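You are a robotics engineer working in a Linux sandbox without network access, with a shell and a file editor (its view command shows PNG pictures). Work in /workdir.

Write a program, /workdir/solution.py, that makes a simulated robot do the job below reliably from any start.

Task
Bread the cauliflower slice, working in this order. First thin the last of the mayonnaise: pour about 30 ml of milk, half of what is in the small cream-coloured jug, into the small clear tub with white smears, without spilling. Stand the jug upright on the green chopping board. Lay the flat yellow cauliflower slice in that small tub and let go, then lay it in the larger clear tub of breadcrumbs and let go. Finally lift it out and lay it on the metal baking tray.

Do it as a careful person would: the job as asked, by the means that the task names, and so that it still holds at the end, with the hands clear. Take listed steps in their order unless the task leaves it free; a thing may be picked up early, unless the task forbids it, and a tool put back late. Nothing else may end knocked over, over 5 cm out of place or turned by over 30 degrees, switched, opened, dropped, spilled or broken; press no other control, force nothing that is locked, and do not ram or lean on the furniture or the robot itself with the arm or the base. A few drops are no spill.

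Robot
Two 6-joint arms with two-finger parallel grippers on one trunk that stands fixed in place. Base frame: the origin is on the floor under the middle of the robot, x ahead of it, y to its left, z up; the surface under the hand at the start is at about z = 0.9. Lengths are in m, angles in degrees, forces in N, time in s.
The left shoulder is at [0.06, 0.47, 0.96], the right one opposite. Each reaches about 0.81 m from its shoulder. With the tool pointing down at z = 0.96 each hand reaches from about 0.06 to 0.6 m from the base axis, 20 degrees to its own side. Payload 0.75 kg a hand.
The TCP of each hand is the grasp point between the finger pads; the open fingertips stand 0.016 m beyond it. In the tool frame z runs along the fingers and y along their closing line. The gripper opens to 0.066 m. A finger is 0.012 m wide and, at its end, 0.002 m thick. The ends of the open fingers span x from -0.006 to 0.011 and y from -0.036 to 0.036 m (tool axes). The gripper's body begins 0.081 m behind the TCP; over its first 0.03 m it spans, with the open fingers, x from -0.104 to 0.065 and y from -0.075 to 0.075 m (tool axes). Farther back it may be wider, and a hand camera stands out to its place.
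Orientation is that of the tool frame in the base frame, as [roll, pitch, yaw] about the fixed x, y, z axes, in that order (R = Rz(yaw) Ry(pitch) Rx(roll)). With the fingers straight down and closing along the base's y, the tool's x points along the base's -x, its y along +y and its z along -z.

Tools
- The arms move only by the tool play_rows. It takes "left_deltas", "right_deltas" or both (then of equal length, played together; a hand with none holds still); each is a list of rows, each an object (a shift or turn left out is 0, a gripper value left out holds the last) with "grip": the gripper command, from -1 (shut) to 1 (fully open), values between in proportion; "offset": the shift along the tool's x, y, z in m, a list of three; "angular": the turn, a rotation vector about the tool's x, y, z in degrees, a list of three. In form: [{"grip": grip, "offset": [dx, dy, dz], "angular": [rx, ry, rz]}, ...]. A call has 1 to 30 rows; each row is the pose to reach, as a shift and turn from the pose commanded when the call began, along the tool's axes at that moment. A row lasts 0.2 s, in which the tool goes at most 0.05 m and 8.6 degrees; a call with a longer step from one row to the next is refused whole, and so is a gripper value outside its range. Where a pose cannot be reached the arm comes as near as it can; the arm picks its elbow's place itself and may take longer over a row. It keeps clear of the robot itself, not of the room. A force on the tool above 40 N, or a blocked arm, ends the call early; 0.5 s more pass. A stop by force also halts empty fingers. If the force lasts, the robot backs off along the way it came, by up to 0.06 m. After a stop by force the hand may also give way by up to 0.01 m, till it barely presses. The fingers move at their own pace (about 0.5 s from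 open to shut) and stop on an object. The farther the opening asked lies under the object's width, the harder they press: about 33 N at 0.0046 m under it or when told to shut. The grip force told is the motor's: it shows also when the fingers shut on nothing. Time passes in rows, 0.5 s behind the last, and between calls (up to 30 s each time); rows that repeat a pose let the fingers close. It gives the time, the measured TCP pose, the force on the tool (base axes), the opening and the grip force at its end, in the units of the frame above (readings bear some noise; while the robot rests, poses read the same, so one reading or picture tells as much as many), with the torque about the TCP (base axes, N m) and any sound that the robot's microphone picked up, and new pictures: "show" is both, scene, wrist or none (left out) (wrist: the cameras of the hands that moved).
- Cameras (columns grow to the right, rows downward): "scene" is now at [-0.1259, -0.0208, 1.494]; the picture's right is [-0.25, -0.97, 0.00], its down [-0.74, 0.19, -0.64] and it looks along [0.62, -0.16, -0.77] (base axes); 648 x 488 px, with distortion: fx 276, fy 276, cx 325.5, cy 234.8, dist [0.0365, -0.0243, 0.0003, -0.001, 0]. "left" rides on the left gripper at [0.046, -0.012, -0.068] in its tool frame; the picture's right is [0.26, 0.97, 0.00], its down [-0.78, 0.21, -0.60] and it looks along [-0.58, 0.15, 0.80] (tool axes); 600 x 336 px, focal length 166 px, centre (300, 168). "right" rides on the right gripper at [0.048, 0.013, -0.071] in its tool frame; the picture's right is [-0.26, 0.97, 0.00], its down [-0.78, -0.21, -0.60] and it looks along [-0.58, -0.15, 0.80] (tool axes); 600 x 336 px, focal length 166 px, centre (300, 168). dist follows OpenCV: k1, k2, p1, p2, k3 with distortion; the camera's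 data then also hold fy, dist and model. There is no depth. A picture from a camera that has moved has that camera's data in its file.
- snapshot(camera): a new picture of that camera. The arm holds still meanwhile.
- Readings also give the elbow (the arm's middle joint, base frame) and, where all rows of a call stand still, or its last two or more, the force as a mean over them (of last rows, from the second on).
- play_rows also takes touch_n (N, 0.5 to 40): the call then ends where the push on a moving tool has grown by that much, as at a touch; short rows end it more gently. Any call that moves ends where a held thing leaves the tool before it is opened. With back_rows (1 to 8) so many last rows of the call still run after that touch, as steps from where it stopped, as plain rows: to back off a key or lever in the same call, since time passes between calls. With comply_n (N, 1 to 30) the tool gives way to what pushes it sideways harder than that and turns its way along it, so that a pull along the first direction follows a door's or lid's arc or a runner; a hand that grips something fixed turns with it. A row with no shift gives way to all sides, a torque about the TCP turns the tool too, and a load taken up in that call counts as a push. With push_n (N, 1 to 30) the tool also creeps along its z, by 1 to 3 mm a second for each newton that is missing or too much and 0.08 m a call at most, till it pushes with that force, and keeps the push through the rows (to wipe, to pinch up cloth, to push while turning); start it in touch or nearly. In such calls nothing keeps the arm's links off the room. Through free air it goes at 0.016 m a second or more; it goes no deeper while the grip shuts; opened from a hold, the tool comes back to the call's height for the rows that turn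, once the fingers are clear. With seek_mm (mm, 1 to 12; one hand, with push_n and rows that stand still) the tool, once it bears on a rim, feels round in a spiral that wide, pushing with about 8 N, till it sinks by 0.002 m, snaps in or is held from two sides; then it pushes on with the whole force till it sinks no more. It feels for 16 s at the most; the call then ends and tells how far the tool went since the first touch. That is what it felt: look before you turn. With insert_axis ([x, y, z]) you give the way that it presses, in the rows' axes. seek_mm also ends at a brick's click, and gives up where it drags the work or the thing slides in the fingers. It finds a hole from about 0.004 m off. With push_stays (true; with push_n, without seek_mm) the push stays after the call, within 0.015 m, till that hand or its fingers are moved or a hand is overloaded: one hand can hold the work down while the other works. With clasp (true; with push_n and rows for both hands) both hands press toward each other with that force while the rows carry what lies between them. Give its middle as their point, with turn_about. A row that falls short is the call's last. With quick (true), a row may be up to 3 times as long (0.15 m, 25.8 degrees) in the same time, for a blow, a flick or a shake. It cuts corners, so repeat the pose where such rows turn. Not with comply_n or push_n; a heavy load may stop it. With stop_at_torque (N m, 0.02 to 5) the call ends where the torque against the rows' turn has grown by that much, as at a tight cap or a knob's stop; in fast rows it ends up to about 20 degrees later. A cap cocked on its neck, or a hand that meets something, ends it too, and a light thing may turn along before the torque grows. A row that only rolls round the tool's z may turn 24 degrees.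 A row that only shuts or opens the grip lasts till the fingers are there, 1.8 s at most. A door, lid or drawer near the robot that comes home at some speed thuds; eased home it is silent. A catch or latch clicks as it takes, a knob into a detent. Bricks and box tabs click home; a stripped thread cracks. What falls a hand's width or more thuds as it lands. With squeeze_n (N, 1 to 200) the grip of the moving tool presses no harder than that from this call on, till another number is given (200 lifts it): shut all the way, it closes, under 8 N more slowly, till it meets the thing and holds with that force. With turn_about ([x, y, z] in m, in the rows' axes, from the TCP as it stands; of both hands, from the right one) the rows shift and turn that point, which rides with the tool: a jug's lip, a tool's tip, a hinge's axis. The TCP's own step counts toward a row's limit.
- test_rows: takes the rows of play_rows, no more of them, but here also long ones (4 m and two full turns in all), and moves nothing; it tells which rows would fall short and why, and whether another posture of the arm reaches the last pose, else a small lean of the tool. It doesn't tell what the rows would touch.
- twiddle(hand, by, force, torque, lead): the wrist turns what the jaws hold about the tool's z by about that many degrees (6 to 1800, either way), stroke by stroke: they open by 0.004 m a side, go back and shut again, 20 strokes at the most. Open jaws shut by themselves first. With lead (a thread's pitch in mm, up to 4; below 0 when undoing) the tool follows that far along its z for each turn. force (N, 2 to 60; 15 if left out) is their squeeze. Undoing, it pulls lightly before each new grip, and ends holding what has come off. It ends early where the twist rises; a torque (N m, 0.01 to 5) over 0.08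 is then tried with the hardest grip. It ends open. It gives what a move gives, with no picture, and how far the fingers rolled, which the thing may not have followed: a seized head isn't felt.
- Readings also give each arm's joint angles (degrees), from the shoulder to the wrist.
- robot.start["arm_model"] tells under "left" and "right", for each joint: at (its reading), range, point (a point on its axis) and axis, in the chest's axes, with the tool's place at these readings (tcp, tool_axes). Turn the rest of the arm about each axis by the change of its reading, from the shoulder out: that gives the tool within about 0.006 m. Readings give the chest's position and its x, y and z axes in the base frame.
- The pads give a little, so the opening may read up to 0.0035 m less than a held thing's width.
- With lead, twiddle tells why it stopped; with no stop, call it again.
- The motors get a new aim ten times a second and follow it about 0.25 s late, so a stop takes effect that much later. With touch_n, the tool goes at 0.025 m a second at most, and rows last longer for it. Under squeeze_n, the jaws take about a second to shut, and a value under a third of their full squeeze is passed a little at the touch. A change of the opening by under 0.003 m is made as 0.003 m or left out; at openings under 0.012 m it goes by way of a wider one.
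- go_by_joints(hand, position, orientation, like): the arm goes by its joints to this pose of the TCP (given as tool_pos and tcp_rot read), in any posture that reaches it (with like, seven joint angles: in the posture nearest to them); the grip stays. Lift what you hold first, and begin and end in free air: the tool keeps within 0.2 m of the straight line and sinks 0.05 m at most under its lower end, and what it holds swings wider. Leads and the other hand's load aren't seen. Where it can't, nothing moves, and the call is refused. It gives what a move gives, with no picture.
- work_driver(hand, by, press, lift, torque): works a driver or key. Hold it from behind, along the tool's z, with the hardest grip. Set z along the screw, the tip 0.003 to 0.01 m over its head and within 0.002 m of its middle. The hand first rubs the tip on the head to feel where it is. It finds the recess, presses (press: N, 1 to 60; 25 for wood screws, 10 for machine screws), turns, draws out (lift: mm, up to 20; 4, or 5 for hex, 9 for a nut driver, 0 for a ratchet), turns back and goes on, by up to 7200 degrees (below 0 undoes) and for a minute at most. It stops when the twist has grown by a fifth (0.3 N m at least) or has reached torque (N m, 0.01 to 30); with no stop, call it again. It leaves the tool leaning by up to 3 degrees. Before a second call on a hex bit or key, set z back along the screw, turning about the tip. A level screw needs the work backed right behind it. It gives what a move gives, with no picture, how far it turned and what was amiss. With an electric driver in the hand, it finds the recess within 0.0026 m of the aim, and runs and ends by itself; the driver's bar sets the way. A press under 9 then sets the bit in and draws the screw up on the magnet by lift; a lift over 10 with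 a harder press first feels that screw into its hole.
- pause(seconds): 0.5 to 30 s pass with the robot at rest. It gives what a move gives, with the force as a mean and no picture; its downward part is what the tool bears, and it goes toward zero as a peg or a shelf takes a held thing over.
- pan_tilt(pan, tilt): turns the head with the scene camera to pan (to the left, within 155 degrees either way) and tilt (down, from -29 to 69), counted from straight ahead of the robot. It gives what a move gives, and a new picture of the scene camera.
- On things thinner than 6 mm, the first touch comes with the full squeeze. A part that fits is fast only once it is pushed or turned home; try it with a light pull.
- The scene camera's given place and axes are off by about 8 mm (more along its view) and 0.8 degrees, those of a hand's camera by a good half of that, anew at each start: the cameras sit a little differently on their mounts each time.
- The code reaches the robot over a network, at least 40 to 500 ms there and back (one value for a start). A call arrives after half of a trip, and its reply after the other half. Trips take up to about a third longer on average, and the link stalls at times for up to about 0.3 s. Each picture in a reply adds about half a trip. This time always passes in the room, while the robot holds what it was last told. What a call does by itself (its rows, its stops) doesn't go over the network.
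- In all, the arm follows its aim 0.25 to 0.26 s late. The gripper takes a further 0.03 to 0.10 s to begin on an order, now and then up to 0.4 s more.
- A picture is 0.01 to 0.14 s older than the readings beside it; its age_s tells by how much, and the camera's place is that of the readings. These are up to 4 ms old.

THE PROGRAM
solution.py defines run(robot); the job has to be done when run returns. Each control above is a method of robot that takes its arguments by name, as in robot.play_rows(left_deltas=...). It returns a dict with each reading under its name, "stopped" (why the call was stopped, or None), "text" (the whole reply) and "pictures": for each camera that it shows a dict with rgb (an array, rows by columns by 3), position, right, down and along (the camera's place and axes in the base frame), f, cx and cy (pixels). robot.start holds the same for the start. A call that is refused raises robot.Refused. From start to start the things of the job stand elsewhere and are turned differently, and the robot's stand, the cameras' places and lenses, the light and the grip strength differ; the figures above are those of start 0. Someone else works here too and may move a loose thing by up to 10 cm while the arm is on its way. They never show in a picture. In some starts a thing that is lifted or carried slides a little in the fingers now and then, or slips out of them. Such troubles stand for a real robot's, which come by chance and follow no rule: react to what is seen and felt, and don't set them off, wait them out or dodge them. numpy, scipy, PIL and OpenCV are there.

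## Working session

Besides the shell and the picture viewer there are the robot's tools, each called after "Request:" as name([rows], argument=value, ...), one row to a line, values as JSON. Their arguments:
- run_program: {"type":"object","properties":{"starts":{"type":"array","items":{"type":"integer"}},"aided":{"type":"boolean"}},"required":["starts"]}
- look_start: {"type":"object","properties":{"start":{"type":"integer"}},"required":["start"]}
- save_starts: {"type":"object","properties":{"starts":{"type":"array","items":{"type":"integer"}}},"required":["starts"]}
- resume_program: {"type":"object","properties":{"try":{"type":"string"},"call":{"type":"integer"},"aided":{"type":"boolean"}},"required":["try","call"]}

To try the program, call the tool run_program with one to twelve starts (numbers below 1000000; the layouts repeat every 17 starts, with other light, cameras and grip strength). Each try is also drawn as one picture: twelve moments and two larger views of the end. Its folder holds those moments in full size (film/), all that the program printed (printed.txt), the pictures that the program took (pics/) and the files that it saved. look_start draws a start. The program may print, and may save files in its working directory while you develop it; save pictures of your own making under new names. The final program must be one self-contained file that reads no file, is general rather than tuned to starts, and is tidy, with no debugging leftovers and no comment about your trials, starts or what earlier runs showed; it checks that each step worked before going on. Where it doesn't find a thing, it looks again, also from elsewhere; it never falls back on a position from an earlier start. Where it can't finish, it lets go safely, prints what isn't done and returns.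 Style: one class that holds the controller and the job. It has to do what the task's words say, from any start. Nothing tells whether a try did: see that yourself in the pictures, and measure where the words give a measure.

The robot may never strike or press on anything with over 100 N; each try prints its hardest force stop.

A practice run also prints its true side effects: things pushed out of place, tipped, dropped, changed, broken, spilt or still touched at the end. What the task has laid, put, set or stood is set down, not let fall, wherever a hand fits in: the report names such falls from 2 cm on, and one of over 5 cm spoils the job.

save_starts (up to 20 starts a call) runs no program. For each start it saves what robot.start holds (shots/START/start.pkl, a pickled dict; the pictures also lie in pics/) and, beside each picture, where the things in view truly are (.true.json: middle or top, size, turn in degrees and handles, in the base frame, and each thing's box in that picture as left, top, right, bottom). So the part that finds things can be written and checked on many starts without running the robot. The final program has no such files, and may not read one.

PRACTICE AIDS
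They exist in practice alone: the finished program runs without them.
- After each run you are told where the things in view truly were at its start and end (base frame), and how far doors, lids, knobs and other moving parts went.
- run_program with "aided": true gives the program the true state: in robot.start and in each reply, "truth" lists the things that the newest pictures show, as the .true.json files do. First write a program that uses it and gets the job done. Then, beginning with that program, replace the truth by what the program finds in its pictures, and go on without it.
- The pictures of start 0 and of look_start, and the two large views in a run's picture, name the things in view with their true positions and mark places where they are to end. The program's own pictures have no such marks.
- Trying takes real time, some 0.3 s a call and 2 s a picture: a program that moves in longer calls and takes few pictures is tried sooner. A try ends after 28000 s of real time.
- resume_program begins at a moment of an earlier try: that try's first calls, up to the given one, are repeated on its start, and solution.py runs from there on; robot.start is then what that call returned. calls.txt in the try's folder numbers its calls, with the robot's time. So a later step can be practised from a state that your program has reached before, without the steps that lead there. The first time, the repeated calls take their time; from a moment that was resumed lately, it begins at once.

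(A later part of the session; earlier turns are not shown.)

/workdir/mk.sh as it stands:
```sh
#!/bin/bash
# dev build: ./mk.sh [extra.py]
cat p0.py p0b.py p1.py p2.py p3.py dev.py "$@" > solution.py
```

```bash
cd /workdir && cat p2.py
```

```text
    # ------------------------------------------------------------ the jug

    def posture(self, p, R):
        """Joint angles for a pose with the wrist bent the usual way, or None."""
        radial = heading(p - self.shoulder)
        aside = wrap(heading(R[:, 2]) - radial)
        bent = np.clip(2 * aside, -70, 70)
        q = self.solve(p, R, np.array([radial - 0.4 * aside, 20, 85, bent, 50, -1.2 * bent]))
        return q if q is not None and abs(aside) < 100 and q[4] > 10 else None

    def neck_grip(self, jug, azimuth):
        R = tool_axes(azimuth, 25)
        return standing(jug)[0] + JUG_NECK - R @ PAD, R

    def way_to_neck(self, jug):
        """The azimuth that suits the arm best, of those that keep the fingers off spout and handle."""
        options = []
        for azimuth in jug[2] + np.add.outer([0, 180], [-20, -10, 0, 10, 20]).ravel():
            q = self.posture(*self.neck_grip(jug, azimuth))
            if q is not None:
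                options.append((abs(q[4] - 30) + max(45 - q[2], 0), azimuth))
        if not options:
            raise RuntimeError("the jug is out of the arm's reach")
        return min(options)[1]

    def look_at_jug(self):
        """Look at the jug from beside; gives its x, y, yaw and height over the counter."""
        jug = self.find("jug")
        self.bend_wrist_down()
        self.rise()
        radial = heading(jug[:2] - self.shoulder[:2])
        aside = wrap(jug[2] + 90 - radial, 180)
        for most, back in ((40, 0.13), (25, 0.18), (10, 0.22)):
            azimuth = radial + np.clip(aside, -most, most)
            view = np.r_[jug[:2], COUNTER + 0.2] - yawed(azimuth) @ [back, 0, 0]
            q = self.posture(view, tool_axes(azimuth, 60))
            if q is not None:
                self.swing(q)
                wrist = self.look(learn=True)
                seen = self.see("jug", [self.scene(), wrist], around(jug, 0.18))
                if seen is not None:
                    return np.r_[seen, self.floor_under(seen) - COUNTER]
        raise RuntimeError("the jug is not where it was")

    def take_jug(self):
        """Measure the jug from nearer and nearer, take it by its neck and lift it."""
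        self.grip(OPEN)
        jug = self.look_at_jug()
        azimuth = self.way_to_neck(jug)
        p, R = self.neck_grip(jug, azimuth)
        self.move((p - 0.12 * R[:, 2] + 0.05 * UP, tool_axes(azimuth, 42)))
        for back, shift, spin in ((0.12, 0.012, 5), (0.075, 0.005, 2), (0.045, 0.002, 1)):
            p, R = self.neck_grip(jug, azimuth)
            self.move((p - back * R[:, 2], R), step=0.012, within=0.0015 if back < 0.05 else None)
            before = jug
            jug, fit = fit_jug([self.look()], standing, jug, np.array([shift, shift, spin, 0.002]))
            self.note("jug", jug.round(4), round(fit, 2))
            if fit < 0.55 or np.linalg.norm(jug[:2] - before[:2]) > 3 * shift:
                raise RuntimeError("the jug is not where it was")
        p, R = self.neck_grip(jug, azimuth)
        self.move((p, R), step=0.006, within=0.0015)
        self.note("at", ((self.pose()[0] - p) @ R * 1000).round(1), self.joints().round())
        self.grip(0, rows=4, squeeze_n=200)
        self.note("grip", self.now["right_opening"], self.now["right_grip_force"])
        if self.now["right_opening"] > 0.064:
            raise RuntimeError("the fingers missed the jug's neck")
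        self.places["jug"] = jug[:3]
        self.take("jug", *standing(jug))
        self.check_hold()
        self.move((p + 0.07 * UP, R), step=0.008)

    def measure_held_jug(self):
        """Find how the jug lies in the fingers; tells whether it could be made out."""
        cam = self.look()
        (p, R), axes = self.held_pose(), self.pose()[1]

        def pose_of(x):
            frame = turn(axes @ np.radians(x[3:])) @ R
            return p + R @ (JUG_NECK + x[:3]) - frame @ JUG_NECK, frame

        for slide in (0, -0.008, -0.016, -0.022):
            x, fit = fit_jug([cam], pose_of, np.array([0, 0, slide, 0, 0, 0]),
                             np.array([0.003, 0.002, 0.005, 1, 8, 1]), (20, 10, 5, 3))
            self.note("held", np.round(x[:3] * 1000, 1), np.round(x[3:], 1), round(fit, 2))
            if fit > 0.62:
                self.take("jug", *pose_of(x))
                return True
        return False

    def hold_jug(self):
        """Have the jug firmly in the hand. After a poor grip it is stood down again."""
        if self.holds != "jug":
            self.take_jug()
        seen = self.measure_held_jug()
        slid = np.linalg.norm(self.held[0] + self.held[1] @ JUG_NECK - PAD)
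        if not seen or slid > 0.009 or self.held_pose()[1][2, 2] < np.cos(np.radians(10)):
            self.put_back()
            raise RuntimeError("the jug doesn't sit well in the fingers")

    def bend_wrist_left(self):
        """Swing the hand from right to left through the straight wrist: from there it can roll far enough to pour."""
        if self.joints()[4] > 0:
            p, R = self.pose()
            right, left = (yawed(heading(p - self.shoulder) + aside - heading(R[:, 2])) @ R for aside in (-22, 28))
            self.move((p, right), angle=3)
            q = self.joints()
            goal = self.solve(p, left, q * [1, 1, 1, 1, -1, 1])
            if goal is None:
                raise RuntimeError("a place that the arm needs is out of its reach")
            self.follow(np.linspace(q, goal, 16)[1:], free=True)
            self.note("flipped", q.round(), goal.round(), self.joints().round())
            self.aim = inverse(self.arm, *forward(self.arm, self.aim)[:2], self.joints())[0]
            if self.joints()[4] > 0:
                raise RuntimeError("the wrist doesn't swing over")

    def pouring(self, tub, tilt):
        """Tool pose with the jug's lip over the tub, and jug and hand just above the rim.

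        The jug tilts toward the lower finger, so that its weight doesn't twist it in the grip.
        """
        lean = yawed(POUR_HEADING) @ turn([0, np.radians(tilt), 0])
        foot = np.r_[tub[:2], 0] - yawed(POUR_HEADING) @ [0.006, 0, 0] - lean @ JUG_WALL[-1]
        p, R = self.holding(foot, lean @ yawed(15 - heading(self.held[1][1])))
        lowest = min(foot[2] + (JUG_WALL @ lean[2]).min() - np.interp(tilt, (0, 50), (0.042, 0.022)),
                     p[2] + (HAND @ R[2]).min() - 0.012)
        return p + (SMALL_TUB.z - lowest) * UP, R

    def jug_tilt(self):
        """How far the held jug leans the way it pours."""
        ahead, _, up = self.held_pose()[1][:, 2] @ yawed(POUR_HEADING)
        return np.degrees(np.arctan2(ahead, up))

    def tilt_jug(self, tub, tilt, **options):
        now = self.jug_tilt()
        tilts = np.linspace(now, tilt, int(abs(tilt - now) / 15) + 2)[1:]
        self.move(*[self.pouring(tub, t) for t in tilts], **options)

    def watch_tub(self, tub):
        """Lightness of the small tub's floor. The tub has to be under the jug's lip still."""
        scene = self.scene()
        place = self.see("small tub", [scene], around(tub, 0.19))
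        floor = tub_floor(scene, tub)
        self.note("floor", round(self.jug_tilt(), 1), round(floor.mean(), 3), round(float(np.median(floor)), 2))
        if place is None or np.linalg.norm(place[:2] - tub[:2]) > 0.015:
            raise RuntimeError("the small tub is not where it was")
        return floor.mean()

    def tilt_to_first_drop(self, tub):
        """Tilt the jug little by little until the tub's floor grows lighter; gives the tilt at which it began."""
        tilts, floors = [], []
        for tilt in np.arange(63, 92, TILT_STEP):
            self.move(self.pouring(tub, tilt), angle=0.4)
            tilts.append(self.jug_tilt())
            floors.append(self.watch_tub(tub))
            rise = floors / np.median(floors[-8:])
            if rise[-1] > 1.04:
                dry = np.flatnonzero(rise < 1.01)[-1]
                return (tilts[dry] + tilts[dry + 1]) / 2
        raise RuntimeError("no milk comes out of the jug")

    def tilt_to_dose(self, tub):
        """The tilt of the first drop tells the fill, and from that follows the tilt that lets the dose out."""
        self.tilt_jug(tub, 50, step=0.01, angle=3, within=0.004)
        self.measure_held_jug()
        self.watch_tub(tub)
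        self.tilt_jug(tub, 62, angle=1.5, within=0.004)
        self.first_drop = self.first_drop or self.tilt_to_first_drop(tub)
        fill = np.interp(self.first_drop, TILTS, KEPT)
        last = np.interp(fill - (0.75 * DOSE + 0.25 * fill / 2), KEPT[::-1], TILTS[::-1])
        self.note("first drop", round(self.first_drop, 1), "fill", round(fill), "last", round(last, 1))
        tilt = self.jug_tilt()
        while self.jug_tilt() < last - 0.4 and tilt < last + 3:
            tilt += min(TILT_STEP, last - self.jug_tilt())
            self.move(self.pouring(tub, tilt), angle=0.4)
            self.watch_tub(tub)
        self.now = self.robot.pause(seconds=3)
        self.note("end tilt", round(self.jug_tilt(), 1))

    def pour_milk(self):
        self.hold_jug()
        self.bend_wrist_left()
        tub = self.find("small tub")
        self.move(self.pouring(tub, 0), step=0.012, angle=3)
        try:
            self.tilt_to_dose(tub)
        finally:
            self.tilt_jug(tub, min(self.jug_tilt(), 60), angle=3)
            self.now = self.robot.pause(seconds=1)
            self.tilt_jug(tub, 0, step=0.012, angle=3)
        if np.median(tub_floor(self.scene(), self.find("small tub"))) < 1.45:
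            self.first_drop = None
            raise RuntimeError("the milk doesn't cover the tub's floor")

    def jug_stand(self, board):
        """The place on the board that is best for the arm, well inside and away from the slice."""
        options, q = [], self.joints()
        for u in np.linspace(-0.11, 0.11, 12):
            for v in np.linspace(-0.06, 0.06, 7):
                xy = board[:2] + yawed(board[2])[:2, :2] @ [u, v]
                room = min(-outside(BOARD, board, xy), 0.07)
                apart = min(np.linalg.norm(xy - self.places["slice"][:2]), 0.21)
                for turned in (12, 24, 36):
                    place = np.r_[xy, heading(xy - self.shoulder[:2]) + turned - heading(self.held[1][2])]
                    if np.linalg.norm(xy - self.shoulder[:2]) < 0.82:
                        low = self.solve(*self.holding(*standing(place, BOARD.z + 0.03)), q)
                        if low is not None:
                            ease = min(low[2], 50) + min(abs(low[4]), 24) / 2 - turned / 20
                            options.append((room + 0.6 * apart + 0.002 * ease, place))
        for _, place in sorted(options, key=lambda option: -option[0]):
            p, R = self.holding(*standing(place, BOARD.z))
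            above = self.holding(*standing(np.r_[place[:2] + 0.03 * unit(self.shoulder[:2] - place[:2]), place[2]],
                                           BOARD.z + 0.06))
            if self.trace([above, (p + 0.03 * UP, R), (p, R), (p - 0.07 * R[:, 2], R)]) is not None:
                return place, above
        raise RuntimeError("the board is out of the arm's reach")

    def carry_jug_to_board(self):
        if self.holds != "jug":
            self.hold_jug()
        self.bend_wrist_left()
        board = self.find("board")
        self.find("slice")
        place, above = self.jug_stand(board)
        self.note("stand", place.round(3), round(-outside(BOARD, board, place), 3))
        self.move(above, step=0.015, angle=3)
        self.measure_held_jug()
        board = self.see("board", [self.scene()], around(board, 0.3))
        if board is None or outside(BOARD, board, place) > -0.032:
            raise RuntimeError("the board is not where it was")
        self.set_jug_down(place, BOARD.z)

    def jug_on_board(self):
        """Swing the arm aside and see whether the jug stands upright and well within the board."""
        self.rise()
        self.swing(np.r_[10, self.joints()[1:]])
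        return outside(BOARD, self.find("board"), self.find("jug")) < -0.025

    def stand_jug(self):
        if self.holds == "jug" or not self.jug_on_board():
            self.carry_jug_to_board()
            if not self.jug_on_board():
                raise RuntimeError("the jug doesn't stand on the board")

    def set_jug_down(self, place, z):
        """Lower the jug till it stands, open and draw the fingers back."""
        p, R = self.holding(*standing(place, z))
        self.move((p + 0.02 * UP, R), step=0.008, within=0.003)
        self.move((p - 0.004 * UP, R), step=0.004, free=False)
        self.note("jug down", ((self.pose()[0] - p) * 1000).round(1), self.joints().round())
        self.holds = None
        p = self.pose()[0]
        self.grip(OPEN, rows=3)
        self.move((p - 0.02 * R[:, 2], R), (p - 0.085 * R[:, 2], R), step=0.006)
```

```bash
cd /workdir && cat p3.py dev.py
```

```text
    # ------------------------------------------------------------ the slice

    def floor_under(self, place):
        """Height of what a thing at this place lies on."""
        for name, shape, height in (("small tub", SMALL_TUB, 0.004), ("crumb tub", CRUMB_TUB, 0.004),
                                    ("tray", TRAY, 0.004), ("board", BOARD, 0.007)):
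            if name in self.places and outside(shape, self.places[name], place) < 0:
                return COUNTER + height
        return COUNTER

    def over_slice(self, place, floor, leans):
        """Tool poses to look at the slice, to come down on it and to pinch its middle."""
        radial = unit(np.r_[place[:2] - self.shoulder[:2], 0])
        azimuth = heading(radial) + wrap(place[2] - heading(radial), 180)
        for least_bend in (35, 24, 16):
            for lean in leans:
                for aslant in (0, 3, 6):
                    R = turn(np.radians(aslant) * np.cross(radial, UP)) @ tool_axes(azimuth, 90 - lean)
                    p = np.r_[place[:2], floor + 0.008] - R @ PINCH
                    poses = [(p + 0.085 * UP - 0.03 * radial, R), (p + 0.03 * UP, R), (p, R)]
                    q = self.solve(*poses[0], np.r_[heading(radial), DOWNWARD, heading(radial) - azimuth])
                    path = None if q is None else self.trace(poses, q)
                    if path is not None and path[:, 2].min() > least_bend:
                        return q, poses
        raise RuntimeError("the slice is out of the arm's reach")

    def look_at_slice(self, place, floor, learn=False):
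        """The slice's place as the hand's camera sees it, and how far its ends lie from where they were thought."""
        seen = self.see("slice", [self.look(learn)], around(place, 0.14), z=floor + 0.014)
        if seen is None:
            raise RuntimeError("the slice is not where it was")
        return seen, np.linalg.norm(seen[:2] - place[:2]) + 0.03 * abs(np.radians(wrap(seen[2] - place[2], 180)))

    def come_over_slice(self, leans):
        """Bring the open fingers just over the slice's middle, looking on the way. Gives its place."""
        place = self.find("slice")
        for _ in range(4):
            floor = self.floor_under(place)
            q, (view, _, _) = self.over_slice(place, floor, leans)
            if np.linalg.norm(self.pose()[0] - view[0]) > 0.08 or self.trace([view]) is None:
                self.rise()
                inward = unit((self.shoulder - view[0]) * [1, 1, 0])
                self.swing(self.solve(view[0] + 0.05 * (UP + inward), view[1], q))
            self.move(view)
            place, change = self.look_at_slice(place, floor, learn=len(self.views) < 8)
            _, (view, above, _) = self.over_slice(place, floor, leans)
            if change > 0.03 or np.linalg.norm(turn_vector(above[1] @ self.pose()[1].T)) > 1:
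                continue
            self.move(above, step=0.012, within=0.002)
            seen, change = self.look_at_slice(place, floor)
            self.note("above", ((seen - place)[:2] @ yawed(place[2])[:2, :2] * 1000).round(1), round(wrap(seen[2] - place[2], 180), 1))
            if change < 0.01:
                return place
            self.move(view, step=0.012)
            place = seen
        raise RuntimeError("the slice doesn't stay in its place")

    def take_slice(self, leans):
        """Pinch the slice gently across its middle and lift it."""
        self.grip(OPEN)
        self.bend_wrist_down()
        place = self.come_over_slice(leans)
        floor = self.floor_under(place)
        _, (view, above, pinch) = self.over_slice(place, floor, leans)
        self.move(pinch, step=0.005, free=False)
        off = self.pose()[0] - pinch[0]
        self.note("pinch", (off * 1000).round(1), self.joints().round())
        if off[2] > 0.007:
            raise RuntimeError("a finger came down on the slice")
        self.grip(0, rows=8, squeeze_n=5.5)
        self.note("grip", self.now["right_opening"], self.now["right_grip_force"])
        self.take("slice", np.r_[place[:2], floor], yawed(heading(-pinch[1][:, 0])))
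        self.check_hold()
        self.move(above, step=0.005)
        self.move(view, step=0.012)

    def slice_goal(self, name):
        """Where the slice is to lie: along a diagonal of a tub, or on the near part of the tray."""
        place = self.places[name]
        radial = heading(place[:2] - self.shoulder[:2])
        if name == "tray":
            axes = yawed(place[2])[:2, :2]
            room = np.subtract(TRAY.size, 0.1)
            xy = place[:2] + axes @ np.clip((self.shoulder[:2] - place[:2]) @ axes, -room, room)
            return np.r_[xy, heading(xy - self.shoulder[:2])]
        return np.r_[place[:2], radial + wrap(place[2] + 45 - radial, 90)]

    def lay_slice(self, name):
        """Carry the slice over its goal, look again, lower it till it lies and let go."""
        if self.see(name, [self.scene()]) is None and name not in self.places:
            self.find(name)
        for _ in range(3):
            goal = self.slice_goal(name)
            p, R = self.holding(*standing(goal, COUNTER + 0.004))
            radial = unit((p - self.shoulder) * [1, 1, 0])
            self.carry(p + 0.075 * UP - 0.02 * radial, R)
            cams = [self.scene(), self.look()]
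            self.measure_held_slice(cams[1])
            if self.see(name, cams, around(self.places[name], 0.36 if name == "tray" else 0.24)) is None:
                self.find(name)
            elif np.linalg.norm(self.slice_goal(name)[:2] - goal[:2]) < 0.02:
                break
        else:
            raise RuntimeError(f"the {name} doesn't stay in its place")
        self.set_slice_down(self.slice_goal(name), COUNTER + 0.004)

    def carry(self, p, R):
        """Take the held slice to this pose on a level above the tubs."""
        at, frame = self.pose()
        self.move((np.r_[at[:2], max(at[2], p[2])], frame), (p, R), step=0.02, angle=5)

    def measure_held_slice(self, cam):
        p, R = self.held_pose()
        place, score = see_slice([cam], around(p, 0.09), p[2] + 0.014)
        self.note("held slice", ((place[:2] - p[:2]) @ R[:2, :2] * 1000).round(1), round(wrap(place[2] - heading(R[:, 0]), 180), 1), round(float(score), 2))
        if score > 0.45:
            self.take("slice", np.r_[place[:2], p[2]], yawed(wrap(place[2] - heading(R[:, 0]), 180)) @ R)

    def set_slice_down(self, place, z):
        p, R = self.holding(*standing(place, z))
        self.move((p + 0.045 * UP, R), step=0.012, within=0.002)
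        self.move((p - 0.003 * UP, R), step=0.005, free=False)
        off = self.pose()[0] - p
        self.note("lay", (off * 1000).round(1), self.joints().round())
        if off[2] > 0.014:
            raise RuntimeError("the slice doesn't come down")
        self.holds = None
        self.grip(OPEN, rows=3)
        self.move((p + 0.03 * UP, R), step=0.005)
        self.move((p + 0.085 * UP - 0.03 * unit((p - self.shoulder) * [1, 1, 0]), R), step=0.012)

    def put_slice(self, name, shape):
        """Lay the slice in a tub or on the tray, and see that it lies there."""
        if self.holds != "slice":
            self.take_slice((20, 25) if name == "tray" else (0, 5, 10, 15, 20, 25, 30))
        self.lay_slice(name)
        laid = self.slice_goal(name)
        cams = [self.scene(), self.look()]
        place = self.see("slice", cams[::-1], around(laid, 0.12), z=COUNTER + 0.018)
        self.see(name, cams, around(self.places[name], 0.36 if name == "tray" else 0.24))
        if place is None or outside(shape, self.places[name], place) > -0.05:
            raise RuntimeError(f"the slice doesn't lie where it should at the {name}")

    # ------------------------------------------------------------ the job

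    def recover(self):
        """After a mishap: free an empty hand from what it is near, and lift it."""
        if self.holds is None and self.pose()[0][2] < COUNTER + 0.1:
            self.grip(OPEN, rows=3)
            p, R = self.pose()
            self.move((p - 0.06 * R[:, 2], R), step=0.008)
        self.rise()

    def put_back(self):
        """Set the held thing down where it was taken from."""
        place = self.places[self.holds]
        z = self.floor_under(place)
        p, R = self.holding(*standing(place, z))
        self.move((p + 0.06 * UP, R), step=0.012, angle=3)
        (self.set_jug_down if self.holds == "jug" else self.set_slice_down)(place, z)

    def let_go(self):
        if self.holds:
            self.put_back()
        self.bend_wrist_down()
        self.rise()
        self.swing(PARKED)

    def attempt(self, step, tries):
        """Do a step, again after each mishap. Gives the last mishap, or None once it has worked."""
        mishap = None
        for _ in range(tries):
            try:
                if mishap:
                    with suppress(RuntimeError):
                        self.recover()
                return step()
            except (RuntimeError, self.robot.Refused) as trouble:
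                mishap = trouble
                self.note("MISHAP", trouble)
        return mishap

    def work(self):
        steps = {"look over the counter": self.survey,
                 "pour the milk into the small tub": self.pour_milk,
                 "stand the jug on the board": self.stand_jug,
                 "lay the slice in the small tub": lambda: self.put_slice("small tub", SMALL_TUB),
                 "lay the slice in the breadcrumbs": lambda: self.put_slice("crumb tub", CRUMB_TUB),
                 "lay the slice on the tray": lambda: self.put_slice("tray", TRAY)}
        for number, step in enumerate(steps.values()):
            self.note("==== STEP", number)
            mishap = self.attempt(step, 5)
            if mishap:
                print(f"Not done, as {mishap}:", "; ".join(list(steps)[number:]))
                break
        mishap = self.attempt(self.let_go, 2)
        if mishap:
            print(f"The hand is not clear, as {mishap}")


def run(robot):
    Cook(robot).work()


# ---- development only
import pickle, time
from PIL import Image
np.set_printoptions(suppress=True,linewidth=200)
LOG=open('log.txt','w')
def _note(self,*w):
    print(round(self.now['clock'],1),*w,file=LOG,flush=True)
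    if w[0] in ('STOP','MISHAP','first drop'): print(round(self.now['clock'],1),*w)
    if w[0]=='==== STEP':
        pickle.dump({k:v for k,v in vars(self).items() if k!='robot'},open(f'state{w[1]}.pkl','wb')); print('   calls',CALLS[0],file=LOG)
Cook.note=_note
CALLS=[0]
class Spy:
    def __init__(s,r): s.r=r; s.start=r.start; s.Refused=r.Refused; s.last={}
    def __getattr__(s,n):
        def f(**k):
            CALLS[0]+=1; out=getattr(s.r,n)(**k)
            for t in out.get('truth') or []:
                if 'centre' in t and t['name'] in ('milk jug','mayonnaise tub','narrow cauliflower slice','crumb tub','chopping board','baking tray'):
                    v=(t['centre'],t['yaw'],t['tilt'],t['foot_top_z'])
                    o=s.last.get(t['name'])
                    if o is None or np.abs(np.subtract(o[0],v[0])).max()>0.0025 or abs(o[1]-v[1])>2 or o[2]!=v[2]: print('      TRUE',t['name'],*v,file=LOG,flush=True); s.last[t['name']]=v
            if out.get('sound') or 'sound' in out.get('text',''): print('      SOUND',[l for l in out['text'].split('\n') if 'sound' in l],file=LOG)
            return out
        return f
def restore(robot,path):
    c=Cook.__new__(Cook); vars(c).update(pickle.load(open(path,'rb'))); c.robot=Spy(robot); c.now={**c.now,**robot.start}; return c
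def run(robot):
    Cook(Spy(robot)).work()
```

```bash
cd /workdir && ./mk.sh && python -c "import solution"
```

```text
(no output)
```

Request:
run_program(starts=[43,48,52,59,41], aided=true)

```text
start 43: the program ran to its end; ended at 326 s after 164 calls; force stops 0; side effects: none; picture: runs/029_start43/film.png
truly, at the start (base frame, m): milk jug middle [0.518, -0.14, 0.95], turned 0.0 degrees; mayonnaise tub middle [0.424, -0.279, 0.92], turned 173.0 degrees; chopping board top [0.488, 0.159, 0.907], turned 2.0 degrees; narrow cauliflower slice middle [0.283, -0.084, 0.908], turned -25.0 degrees; mayo tub top [0.424, -0.279, 0.904], turned 173.0 degrees; crumb tub top [0.332, -0.525, 0.904], turned 173.0 degrees; tray top [0.67, -0.35, 0.904], turned -90.0 degrees; crumb tub middle [0.332, -0.525, 0.926], turned 173.0 degrees; top right drawer unit drawer middle [0.459, -0.5, 0.781], slid to 0.0 (shut 0.0, open 0.475); baking tray middle [0.67, -0.35, 0.909], turned -90.0 degrees; chopping board middle [0.488, 0.159, 0.903], turned 2.0 degrees
truly, at the end (base frame, m): milk jug middle [0.464, 0.147, 0.957], turned 48.0 degrees; mayonnaise tub middle [0.422, -0.279, 0.92], turned 172.0 degrees; chopping board top [0.488, 0.159, 0.907], turned 2.0 degrees; narrow cauliflower slice middle [0.622, -0.456, 0.912], turned 0.0 degrees; mayo tub top [0.422, -0.279, 0.904], turned 172.0 degrees; crumb tub top [0.333, -0.524, 0.904], turned 173.0 degrees; tray top [0.67, -0.35, 0.904], turned -90.0 degrees; crumb tub middle [0.333, -0.524, 0.926], turned 173.0 degrees; kitchen scale tare button middle [0.534, 0.755, 0.919], slid to -0.0 (shut 0.0, open 0.002); top right drawer unit drawer middle [0.459, -0.5, 0.781], slid to 0.0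 (shut 0.0, open 0.475)
truly, parts that move: top right drawer unit drawer slides from 0 (shut) to 475 (open) mm: 0 at the start, 0 to 0 on the way, 0 at the end; kitchen scale tare button slides from 0 (shut) to 2 (open) mm: -0 at the start, -0 to -0 on the way, -0 at the end; second right drawer unit drawer slides from 0 (shut) to 475 (open) mm: 0 at the start, 0 to 0 on the way, 0 at the end; right base cupboard door turns from 0 (shut) to 108 (open) degrees: 0 at the start, 0 to 0 on the way, 0 at the end
118.3 first drop 74.3 fill 64 last 81.1

start 48: the program ran to its end; ended at 299 s after 171 calls; force stops 0; side effects: none; picture: runs/029_start48/film.png
truly, at the start (base frame, m): milk jug middle [0.518, -0.04, 0.95], turned 0.0 degrees; mayonnaise tub middle [0.42, -0.17, 0.92], turned -90.0 degrees; chopping board top [0.464, 0.231, 0.907], turned 8.0 degrees; narrow cauliflower slice middle [0.311, -0.012, 0.908], turned -153.0 degrees; mayo tub top [0.42, -0.17, 0.904], turned -90.0 degrees; crumb tub top [0.35, -0.386, 0.904], turned -74.0 degrees; tray top [0.67, -0.25, 0.904], turned -90.0 degrees; crumb tub middle [0.35, -0.386, 0.926], turned -74.0 degrees; chopping board middle [0.464, 0.231, 0.903], turned 8.0 degrees; baking tray middle [0.67, -0.25, 0.909], turned -90.0 degrees; top right drawer unit drawer middle [0.459, -0.4, 0.781], slid to 0.0 (shut 0.0, open 0.475)
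truly, at the end (base frame, m): milk jug middle [0.388, 0.192, 0.957], turned 52.0 degrees; mayonnaise tub middle [0.42, -0.175, 0.92], turned -90.0 degrees; narrow cauliflower slice middle [0.633, -0.352, 0.912], turned -170.0 degrees; mayo tub top [0.42, -0.175, 0.904], turned -90.0 degrees; crumb tub top [0.353, -0.384, 0.904], turned -74.0 degrees; tray top [0.67, -0.25, 0.904], turned -90.0 degrees; crumb tub middle [0.353, -0.384, 0.926], turned -74.0 degrees
truly, parts that move: top right drawer unit drawer slides from 0 (shut) to 475 (open) mm: 0 at the start, 0 to 0 on the way, 0 at the end; kitchen scale tare button slides from 0 (shut) to 2 (open) mm: -0 at the start, -0 to -0 on the way, -0 at the end; second right drawer unit drawer slides from 0 (shut) to 475 (open) mm: 0 at the start, 0 to 0 on the way, 0 at the end; right base cupboard door turns from 0 (shut) to 108 (open) degrees: 0 at the start, 0 to 0 on the way, 0 at the end
109.3 first drop 75.1 fill 60 last 81.9

start 52: the program ran to its end; ended at 321 s after 180 calls; force stops 0; side effects: none; picture: runs/029_start52/film.png
truly, at the start (base frame, m): milk jug middle [0.518, -0.09, 0.95], turned 0.0 degrees; mayonnaise tub middle [0.388, -0.246, 0.92], turned -84.0 degrees; chopping board top [0.404, 0.243, 0.907], turned -79.0 degrees; narrow cauliflower slice middle [0.386, -0.063, 0.908], turned -120.0 degrees; mayo tub top [0.388, -0.246, 0.904], turned -84.0 degrees; crumb tub top [0.362, -0.522, 0.904], turned -123.0 degrees; tray top [0.67, -0.3, 0.904], turned -90.0 degrees; crumb tub middle [0.362, -0.522, 0.926], turned -123.0 degrees; chopping board middle [0.404, 0.243, 0.903], turned -79.0 degrees; baking tray middle [0.67, -0.3, 0.909], turned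 -90.0 degrees; top right drawer unit drawer middle [0.459, -0.45, 0.781], slid to 0.0 (shut 0.0, open 0.475)
truly, at the end (base frame, m): milk jug middle [0.401, 0.184, 0.957], turned 56.0 degrees; mayonnaise tub middle [0.385, -0.246, 0.92], turned -84.0 degrees; chopping board top [0.404, 0.243, 0.907], turned -79.0 degrees; narrow cauliflower slice middle [0.628, -0.404, 0.912], turned -174.0 degrees; mayo tub top [0.385, -0.246, 0.904], turned -84.0 degrees; crumb tub top [0.363, -0.52, 0.904], turned -123.0 degrees; tray top [0.67, -0.3, 0.904], turned -90.0 degrees; crumb tub middle [0.363, -0.52, 0.926], turned -123.0 degrees; kitchen scale tare button middle [0.534, 0.805, 0.919], slid to -0.0 (shut 0.0, open 0.002); top right drawer unit drawer middle [0.459, -0.45, 0.781], slid to 0.0 (shut 0.0, open 0.475)
truly, parts that move: top right drawer unit drawer slides from 0 (shut) to 475 (open) mm: 0 at the start, 0 to 0 on the way, 0 at the end; kitchen scale tare button slides from 0 (shut) to 2 (open) mm: -0 at the start, -0 to -0 on the way, -0 at the end; second right drawer unit drawer slides from 0 (shut) to 475 (open) mm: 0 at the start, 0 to 0 on the way, 0 at the end; right base cupboard door turns from 0 (shut) to 108 (open) degrees: 0 at the start, 0 to 0 on the way, 0 at the end
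112.8 first drop 76.2 fill 55 last 83.2
272.0 STOP stopped in row 6 (right hand): the held thing left the tool; the commanded pose is now the measured one [1.3, -0.8, 2.7] 0.0338 [-15. -26. 128.   9.  62. -27.]
272.0 MISHAP the slice is not in the fingers

start 59: the program ran to its end; ended at 301 s after 177 calls; force stops 0; side effects: none; picture: runs/029_start59/film.png
truly, at the start (base frame, m): milk jug middle [0.568, -0.09, 0.95], turned 0.0 degrees; mayonnaise tub middle [0.496, -0.221, 0.92], turned -180.0 degrees; chopping board top [0.438, 0.248, 0.907], turned -155.0 degrees; narrow cauliflower slice middle [0.33, -0.052, 0.908], turned -93.0 degrees; mayo tub top [0.496, -0.221, 0.904], turned -180.0 degrees; crumb tub top [0.402, -0.524, 0.904], turned -94.0 degrees; tray top [0.72, -0.3, 0.904], turned -90.0 degrees; crumb tub middle [0.402, -0.524, 0.926], turned -94.0 degrees; chopping board middle [0.438, 0.248, 0.903], turned -155.0 degrees
truly, at the end (base frame, m): milk jug middle [0.395, 0.192, 0.957], turned 56.0 degrees; mayonnaise tub middle [0.497, -0.221, 0.92], turned 180.0 degrees; chopping board top [0.438, 0.248, 0.907], turned -155.0 degrees; narrow cauliflower slice middle [0.688, -0.4, 0.912], turned -178.0 degrees; mayo tub top [0.497, -0.221, 0.904], turned 180.0 degrees; crumb tub top [0.406, -0.522, 0.904], turned -94.0 degrees; tray top [0.72, -0.3, 0.904], turned -90.0 degrees; crumb tub middle [0.406, -0.522, 0.926], turned -94.0 degrees; kitchen scale tare button middle [0.584, 0.805, 0.919], slid to -0.0 (shut 0.0, open 0.002)
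truly, parts that move: kitchen scale tare button slides from 0 (shut) to 2 (open) mm: -0 at the start, -0 to -0 on the way, -0 at the end; top right drawer unit drawer slides from 0 (shut) to 475 (open) mm: 0 at the start, 0 to 0 on the way, 0 at the end; second right drawer unit drawer slides from 0 (shut) to 475 (open) mm: 0 at the start, 0 to 0 on the way, 0 at the end; right base cupboard door turns from 0 (shut) to 108 (open) degrees: 0 at the start, 0 to 0 on the way, 0 at the end; third right drawer unit drawer slides from 0 (shut) to 475 (open) mm: 0 at the start, 0 to 0 on the way, 0 at the end
111.0 first drop 76.2 fill 55 last 83.2

start 41: the program ran to its end; ended at 337 s after 178 calls; force stops 0; side effects: none; picture: runs/029_start41/film.png
truly, at the start (base frame, m): milk jug middle [0.568, -0.14, 0.95], turned 0.0 degrees; mayonnaise tub middle [0.376, -0.294, 0.92], turned 179.0 degrees; chopping board top [0.441, 0.23, 0.907], turned 162.0 degrees; narrow cauliflower slice middle [0.36, -0.097, 0.908], turned 66.0 degrees; mayo tub top [0.376, -0.294, 0.904], turned 179.0 degrees; crumb tub top [0.381, -0.521, 0.904], turned 9.0 degrees; tray top [0.72, -0.35, 0.904], turned -90.0 degrees; crumb tub middle [0.381, -0.521, 0.926], turned 9.0 degrees; chopping board middle [0.441, 0.23, 0.903], turned 162.0 degrees; top right drawer unit drawer middle [0.509, -0.5, 0.781], slid to 0.0 (shut 0.0, open 0.475)
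truly, at the end (base frame, m): milk jug middle [0.338, 0.217, 0.957], turned 69.0 degrees; mayonnaise tub middle [0.374, -0.295, 0.92], turned 179.0 degrees; chopping board top [0.441, 0.23, 0.907], turned 162.0 degrees; narrow cauliflower slice middle [0.683, -0.451, 0.912], turned -5.0 degrees; mayo tub top [0.374, -0.295, 0.904], turned 179.0 degrees; crumb tub top [0.38, -0.522, 0.904], turned 9.0 degrees; tray top [0.72, -0.35, 0.904], turned -90.0 degrees; crumb tub middle [0.38, -0.522, 0.926], turned 9.0 degrees; kitchen scale tare button middle [0.584, 0.755, 0.919], slid to -0.0 (shut 0.0, open 0.002)
truly, parts that move: top right drawer unit drawer slides from 0 (shut) to 475 (open) mm: 0 at the start, 0 to 0 on the way, 0 at the end; kitchen scale tare button slides from 0 (shut) to 2 (open) mm: -0 at the start, -0 to -0 on the way, -0 at the end; second right drawer unit drawer slides from 0 (shut) to 475 (open) mm: 0 at the start, 0 to 0 on the way, 0 at the end; right base cupboard door turns from 0 (shut) to 108 (open) degrees: 0 at the start, 0 to 0 on the way, 0 at the end; third right drawer unit drawer slides from 0 (shut) to 475 (open) mm: 0 at the start, 0 to 0 on the way, 0 at the end
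118.1 first drop 75.1 fill 60 last 81.9
```

View /workdir/runs/029_start43/film.png

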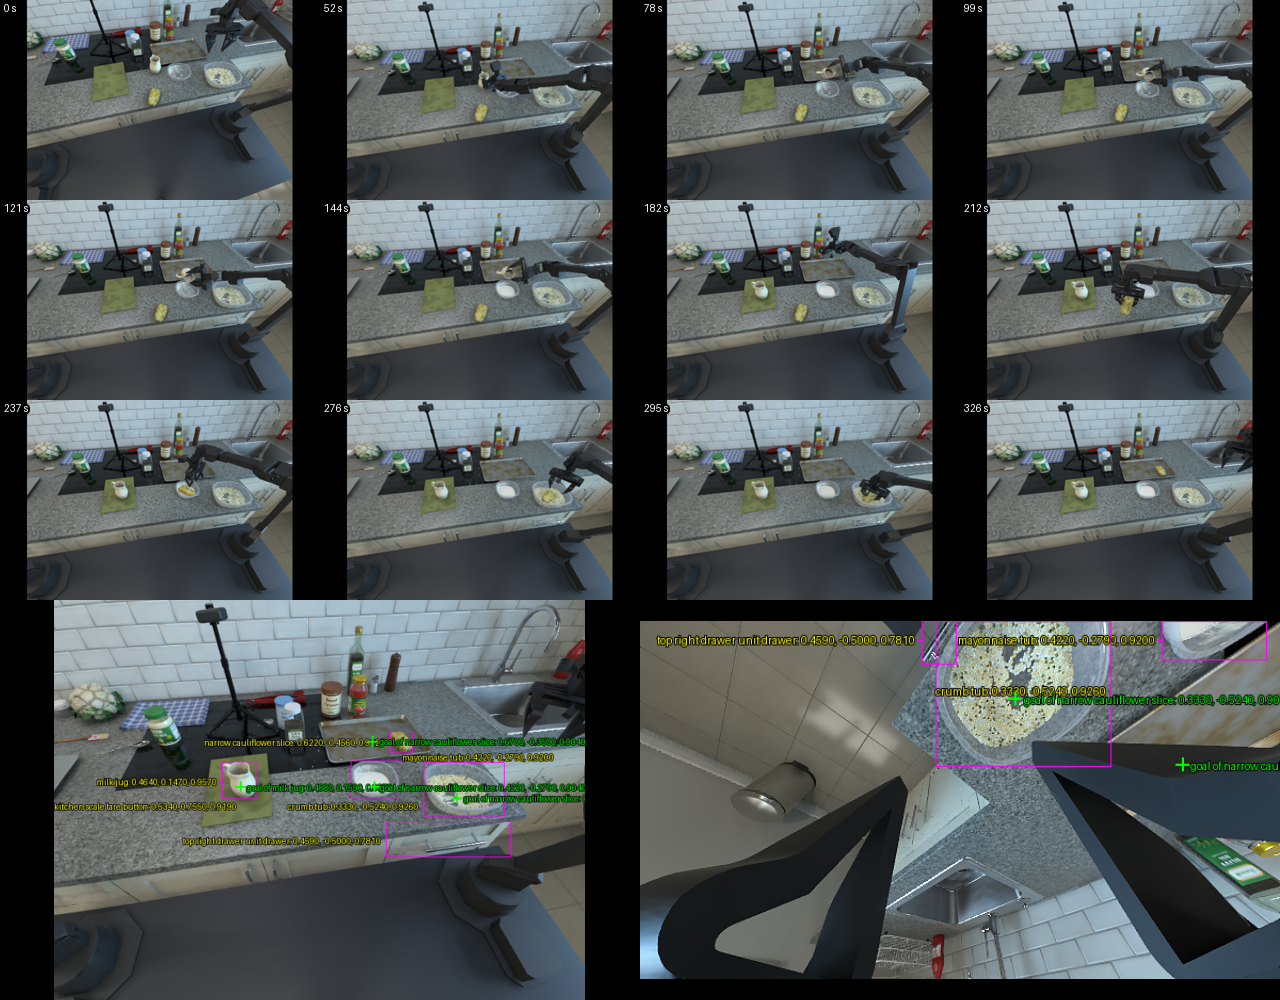

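```bash
cd /workdir; for f in p0 p0b p1 p2 p3; do cp $f.py ${f}_v5.py; done; grep -vE "  it|calib|settled|see small" runs/029_start43/log.txt | cut -c1-170
```

```text
0.0 ==== STEP 0
   calls 0
      TRUE milk jug [0.518, -0.14, 0.95] 0.0 0 [0.9, 1.0]
      TRUE mayonnaise tub [0.424, -0.279, 0.92] 173.0 0 [0.9, 0.94]
      TRUE narrow cauliflower slice [0.283, -0.084, 0.908] -25.0 0 [0.9, 0.916]
      TRUE crumb tub [0.332, -0.525, 0.926] 173.0 0 [0.9, 0.952]
      TRUE baking tray [0.67, -0.35, 0.909] -90.0 0 [0.9, 0.918]
4.8 see tray [ 0.685 -0.361 91.144] 0.8
      TRUE chopping board [0.488, 0.159, 0.903] 2.0 0 [0.9, 0.907]
21.9 ==== STEP 1
   calls 9
29.8 see jug [  0.503  -0.135 182.51 ] 0.88
33.5 see jug [ 0.502 -0.135 -0.315] 0.83
47.6 jug [ 0.505  -0.1366 -0.1107 -0.0009] 0.87
49.9 jug [ 0.5038 -0.1367 -0.4256 -0.0007] 0.86
52.0 jug [ 0.5044 -0.1359 -0.824  -0.0002] 0.74
55.2 at [-0.1 -0.1 -0.8] [  45.   15.  108. -105.   25.  115.]
57.1 grip 0.0588 22.9
      TRUE milk jug [0.518, -0.14, 1.016] 0.0 0 [0.966, 1.066]
59.8 held [ 0.8  0.6 -1. ] [-0.9 -0.2  0.2] 0.84
      TRUE milk jug [0.517, -0.141, 1.011] -5.0 1 [0.96, 1.062]
      TRUE milk jug [0.513, -0.126, 1.01] 45.0 1 [0.959, 1.061]
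65.7 flipped [ 47.  10. 100. -76.  31.  86.] [  25.   12.   97. -109.  -36.   90.] [  25.   13.   98. -109.  -35.   89.]
      TRUE milk jug [0.464, -0.269, 1.028] 77.0 1 [0.978, 1.079]
      TRUE milk jug [0.487, -0.272, 1.01] 79.0 50 [0.947, 1.074]
76.5 held [0.3 0.2 0.3] [ 0.1 -0.2 -0.2] 0.71
76.5 floor 49.5 1.285 1.28
      TRUE milk jug [0.489, -0.272, 1.007] 80.0 62 [0.947, 1.067]
      TRUE milk jug [0.489, -0.271, 1.008] 80.0 63 [0.948, 1.067]
82.7 floor 62.6 1.282 1.28
      TRUE milk jug [0.489, -0.272, 1.007] 80.0 64 [0.949, 1.066]
85.4 floor 63.7 1.282 1.28
      TRUE milk jug [0.489, -0.272, 1.008] 80.0 65 [0.949, 1.066]
88.1 floor 64.8 1.28 1.28
      TRUE milk jug [0.489, -0.272, 1.007] 80.0 66 [0.949, 1.065]
90.9 floor 65.6 1.281 1.28
      TRUE milk jug [0.488, -0.272, 1.006] 80.0 67 [0.948, 1.063]
93.6 floor 66.5 1.283 1.28
      TRUE milk jug [0.487, -0.271, 1.005] 81.0 68 [0.948, 1.062]
96.5 floor 67.8 1.282 1.28
      TRUE milk jug [0.488, -0.271, 1.005] 80.0 69 [0.948, 1.061]
99.2 floor 68.5 1.282 1.28
      TRUE milk jug [0.487, -0.271, 1.004] 81.0 70 [0.948, 1.06]
102.1 floor 69.8 1.282 1.28
      TRUE milk jug [0.488, -0.271, 1.003] 81.0 71 [0.947, 1.058]
104.8 floor 70.9 1.28 1.28
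      TRUE milk jug [0.487, -0.271, 1.0] 81.0 72 [0.945, 1.055]
107.5 floor 71.5 1.277 1.28
      TRUE milk jug [0.487, -0.27, 1.002] 81.0 73 [0.948, 1.056]
110.2 floor 72.9 1.277 1.27
      TRUE milk jug [0.487, -0.27, 1.002] 81.0 74 [0.949, 1.056]
113.0 floor 73.6 1.28 1.27
      TRUE milk jug [0.486, -0.271, 1.003] 81.0 75 [0.95, 1.056]
115.8 floor 74.9 1.307 1.31
      TRUE milk jug [0.486, -0.271, 1.002] 81.0 76 [0.95, 1.055]
118.3 floor 75.6 1.4 1.41
118.3 first drop 74.3 fill 64 last 81.1
      TRUE milk jug [0.485, -0.27, 1.0] 81.0 77 [0.948, 1.052]
      TRUE milk jug [0.485, -0.27, 1.0] 81.0 76 [0.948, 1.052]
120.8 floor 76.3 1.402 1.39
      TRUE milk jug [0.485, -0.27, 0.999] 82.0 77 [0.948, 1.051]
123.5 floor 77.2 1.367 1.37
      TRUE milk jug [0.485, -0.27, 1.0] 82.0 78 [0.949, 1.051]
126.5 floor 78.3 1.341 1.32
      TRUE milk jug [0.485, -0.27, 0.999] 82.0 79 [0.949, 1.049]
129.2 floor 78.9 1.42 1.4
      TRUE milk jug [0.485, -0.27, 1.0] 82.0 80 [0.95, 1.049]
132.2 floor 80.4 1.598 1.62
      TRUE milk jug [0.484, -0.27, 0.999] 82.0 81 [0.95, 1.047]
134.8 floor 80.8 1.972 1.99
139.7 end tilt 80.7
      TRUE milk jug [0.49, -0.273, 1.01] 80.0 60 [0.949, 1.071]
      TRUE milk jug [0.464, -0.27, 1.028] 78.0 1 [0.977, 1.078]
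150.1 ==== STEP 2
   calls 79
150.1 see board [0.484 0.162 2.571] 0.82
150.1 see slice [  0.285  -0.081 156.258] 0.83
150.1 stand [ 0.455  0.141 49.429] 0.124
      TRUE milk jug [0.445, 0.124, 1.013] 50.0 0 [0.963, 1.064]
      TRUE milk jug [0.446, 0.124, 1.013] 50.0 1 [0.962, 1.063]
167.2 held [-0.2 -0.2 -0.3] [-0.1 -0.9  0.2] 0.79
167.2 see board [0.483 0.163 3.215] 0.63
      TRUE milk jug [0.464, 0.148, 0.975] 50.0 1 [0.924, 1.027]
      TRUE milk jug [0.463, 0.149, 0.957] 50.0 1 [0.906, 1.008]
172.9 jug down [-0.7 -0.7  0.7] [  53.   45.   54. -143.  -21.  134.]
      TRUE milk jug [0.464, 0.148, 0.957] 49.0 0 [0.907, 1.007]
181.9 see board [0.485 0.162 2.364] 0.74
181.9 see jug [ 0.46   0.139 47.337] 0.81
181.9 ==== STEP 3
   calls 92
190.4 see slice [  0.285  -0.081 156.632] 0.83
195.9 see slice [  0.286  -0.082 155.71 ] 0.79
200.9 see slice [  0.288  -0.081 157.197] 0.8
200.9 above [-1.  -1.9] 1.5
204.1 pinch [1.8 0.4 0.8] [60. 22. 87. -2. 73. 82.]
207.1 grip 0.0572 4.5
      TRUE narrow cauliflower slice [0.282, -0.085, 0.938] -26.0 0 [0.93, 0.946]
      TRUE narrow cauliflower slice [0.265, -0.111, 0.993] -26.0 0 [0.985, 1.001]
      TRUE narrow cauliflower slice [0.403, -0.287, 0.985] 32.0 0 [0.977, 0.994]
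217.3 held slice [3.7 0.7] -0.3 0.65
      TRUE narrow cauliflower slice [0.42, -0.282, 0.958] 38.0 1 [0.95, 0.967]
      TRUE narrow cauliflower slice [0.421, -0.281, 0.958] 38.0 0 [0.95, 0.966]
      TRUE narrow cauliflower slice [0.421, -0.282, 0.914] 36.0 2 [0.904, 0.924]
227.8 lay [1.8 0.2 0.6] [ 28.  15.  96.  -2.  70. -13.]
233.6 see slice [ 0.424 -0.277 37.661] 0.88
233.6 ==== STEP 4
   calls 118
237.0 see slice [ 0.43  -0.274 42.629] 0.75
239.0 see slice [ 0.425 -0.277 37.119] 0.87
244.6 see slice [ 0.428 -0.276 37.841] 0.81
244.6 above [ 2.2 -0.9] 0.7
247.7 pinch [-0.7  0.3  0.3] [ 28.  15.  97.  -3.  70. -10.]
250.7 grip 0.0572 3.6
      TRUE narrow cauliflower slice [0.422, -0.281, 0.945] 36.0 2 [0.935, 0.955]
      TRUE narrow cauliflower slice [0.398, -0.293, 1.0] 36.0 2 [0.99, 1.01]
255.1 see crumb tub [ 0.338 -0.519 -5.378] 1.18
      TRUE narrow cauliflower slice [0.312, -0.52, 0.989] -51.0 2 [0.979, 1.0]
261.5 held slice [1.4 0.3] 0.6 0.67
261.5 see crumb tub [  0.338  -0.52  173.593] 0.94
      TRUE narrow cauliflower slice [0.33, -0.525, 0.958] -53.0 3 [0.947, 0.969]
      TRUE narrow cauliflower slice [0.33, -0.525, 0.912] -54.0 1 [0.904, 0.921]
269.8 lay [-0.4 -0.7 -0.9] [-10.  -8. 127.  -2.  63.  41.]
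275.6 see slice [  0.336  -0.52  127.32 ] 0.74
275.6 see crumb tub [ 0.337 -0.519 -5.489] 1.0
275.6 ==== STEP 5
   calls 139
279.3 see slice [  0.339  -0.521 126.781] 0.77
282.2 see slice [  0.337  -0.522 128.147] 0.68
288.5 see slice [  0.339  -0.523 127.971] 0.61
288.5 above [-1.8 -1. ] -0.2
      TRUE narrow cauliflower slice [0.33, -0.524, 0.913] -54.0 0 [0.904, 0.921]
291.5 pinch [-1.6  0.4 -0.3] [  1. -16. 137. -23.  51.  64.]
294.6 grip 0.0578 4.6
      TRUE narrow cauliflower slice [0.33, -0.527, 0.943] -53.0 1 [0.934, 0.951]
      TRUE narrow cauliflower slice [0.301, -0.52, 0.998] -53.0 1 [0.989, 1.007]
298.9 see tray [ 0.671 -0.349 91.408] 0.79
      TRUE narrow cauliflower slice [0.611, -0.454, 0.987] -1.0 4 [0.974, 1.0]
304.1 held slice [ 3.6 -1.5] -1.5 0.67
304.1 see tray [ 0.67  -0.353 89.271] 0.74
      TRUE narrow cauliflower slice [0.622, -0.454, 0.955] 0.0 4 [0.942, 0.967]
      TRUE narrow cauliflower slice [0.621, -0.454, 0.952] 0.0 4 [0.94, 0.964]
      TRUE narrow cauliflower slice [0.622, -0.455, 0.956] 0.0 4 [0.943, 0.968]
      TRUE narrow cauliflower slice [0.622, -0.456, 0.913] 0.0 2 [0.904, 0.922]
314.2 lay [-0.8 -1.3  0.1] [ 2. 32. 72. -2. 59. -3.]
      TRUE narrow cauliflower slice [0.622, -0.456, 0.912] 0.0 0 [0.904, 0.92]
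319.9 see slice [ 0.627 -0.448  0.5  ] 0.82
319.9 see tray [ 0.666 -0.352 89.774] 0.71
```

```bash
cd /workdir && ls runs/029_start43/pics | tr '\n' ' '; echo; sed -n '1,100p' runs/029_start43/calls.txt | cut -c1-110 | awk 'NR>=28 && NR<=84'
```

```text
000_left.json 000_left.png 000_right.json 000_right.png 000_scene.json 000_scene.png 003_scene.json 003_scene.png 005_right.json 005_right.png 008_right.json 008_right.png 011_right.json 011_right.png 014_scene.json 014_scene.png 016_right.json 016_right.png 017_scene.json 017_scene.png 021_right.json 021_right.png 023_right.json 023_right.png 026_right.json 026_right.png 031_right.json 031_right.png 035_scene.json 035_scene.png 040_right.json 040_right.png 041_scene.json 041_scene.png 045_scene.json 045_scene.png 047_scene.json 047_scene.png 049_scene.json 049_scene.png 051_scene.json 051_scene.png 053_scene.json 053_scene.png 055_scene.json 055_scene.png 057_scene.json 057_scene.png 059_scene.json 059_scene.png 061_scene.json 061_scene.png 063_scene.json 063_scene.png 065_scene.json 065_scene.png 067_scene.json 067_scene.png 069_scene.json 069_scene.png 071_scene.json 071_scene.png 073_scene.json 073_scene.png 075_scene.json 075_scene.png 077_scene.json 077_scene.png 079_scene.json 079_scene.png 081_scene.json 081_scene.png 083_scene.json 083_scene.png 089_scene.json 089_scene.png 090_scene.json 090_scene.png 091_scene.json 091_scene.png 092_scene.json 092_scene.png 095_right.json 095_right.png 096_scene.json 096_scene.png 104_scene.json 104_scene.png 105_scene.json 105_scene.png 109_scene.json 109_scene.png 112_right.json 112_right.png 115_right.json 115_right.png 121_scene.json 121_scene.png 123_scene.json 123_scene.png 124_right.json 124_right.png 133_scene.json 133_scene.png 134_right.json 134_right.png 136_scene.json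 136_scene.png 138_right.json 138_right.png 140_right.json 140_right.png 146_scene.json 146_scene.png 148_scene.json 148_scene.png 149_right.json 149_right.png 156_scene.json 156_scene.png 157_right.json 157_right.png 159_scene.json 159_scene.png 161_right.json 161_right.png 163_right.json 163_right.png 169_scene.json 169_scene.png 171_scene.json 171_scene.png 172_right.json 172_right.png 180_scene.json 180_scene.png 181_right.json 181_right.png 
28 66.0 s snapshot
29 71.4 s play_rows
30 76.5 s play_rows
31 76.8 s snapshot
32 77.5 s snapshot
33 81.0 s play_rows
34 82.7 s play_rows
35 83.0 s snapshot
36 85.4 s play_rows
37 85.7 s snapshot
38 88.1 s play_rows
39 88.4 s snapshot
40 90.9 s play_rows
41 91.2 s snapshot
42 93.6 s play_rows
43 93.9 s snapshot
44 96.5 s play_rows
45 96.8 s snapshot
46 99.2 s play_rows
47 99.5 s snapshot
48 102.1 s play_rows
49 102.4 s snapshot
50 104.8 s play_rows
51 105.1 s snapshot
52 107.5 s play_rows
53 107.8 s snapshot
54 110.2 s play_rows
55 110.5 s snapshot
56 113.0 s play_rows
57 113.3 s snapshot
58 115.8 s play_rows
59 116.1 s snapshot
60 118.3 s play_rows
61 118.6 s snapshot
62 120.8 s play_rows
63 121.1 s snapshot
64 123.5 s play_rows
65 123.8 s snapshot
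66 126.5 s play_rows
67 126.8 s snapshot
68 129.2 s play_rows
69 129.6 s snapshot
70 132.2 s play_rows
71 132.6 s snapshot
72 134.8 s play_rows
73 135.1 s snapshot
74 139.7 s pause
75 142.2 s play_rows
76 144.0 s pause
77 150.1 s play_rows
78 150.4 s snapshot
79 150.9 s snapshot
80 152.8 s snapshot
81 153.6 s snapshot
82 167.2 s play_rows
83 167.5 s snapshot
84 168.2 s snapshot
```

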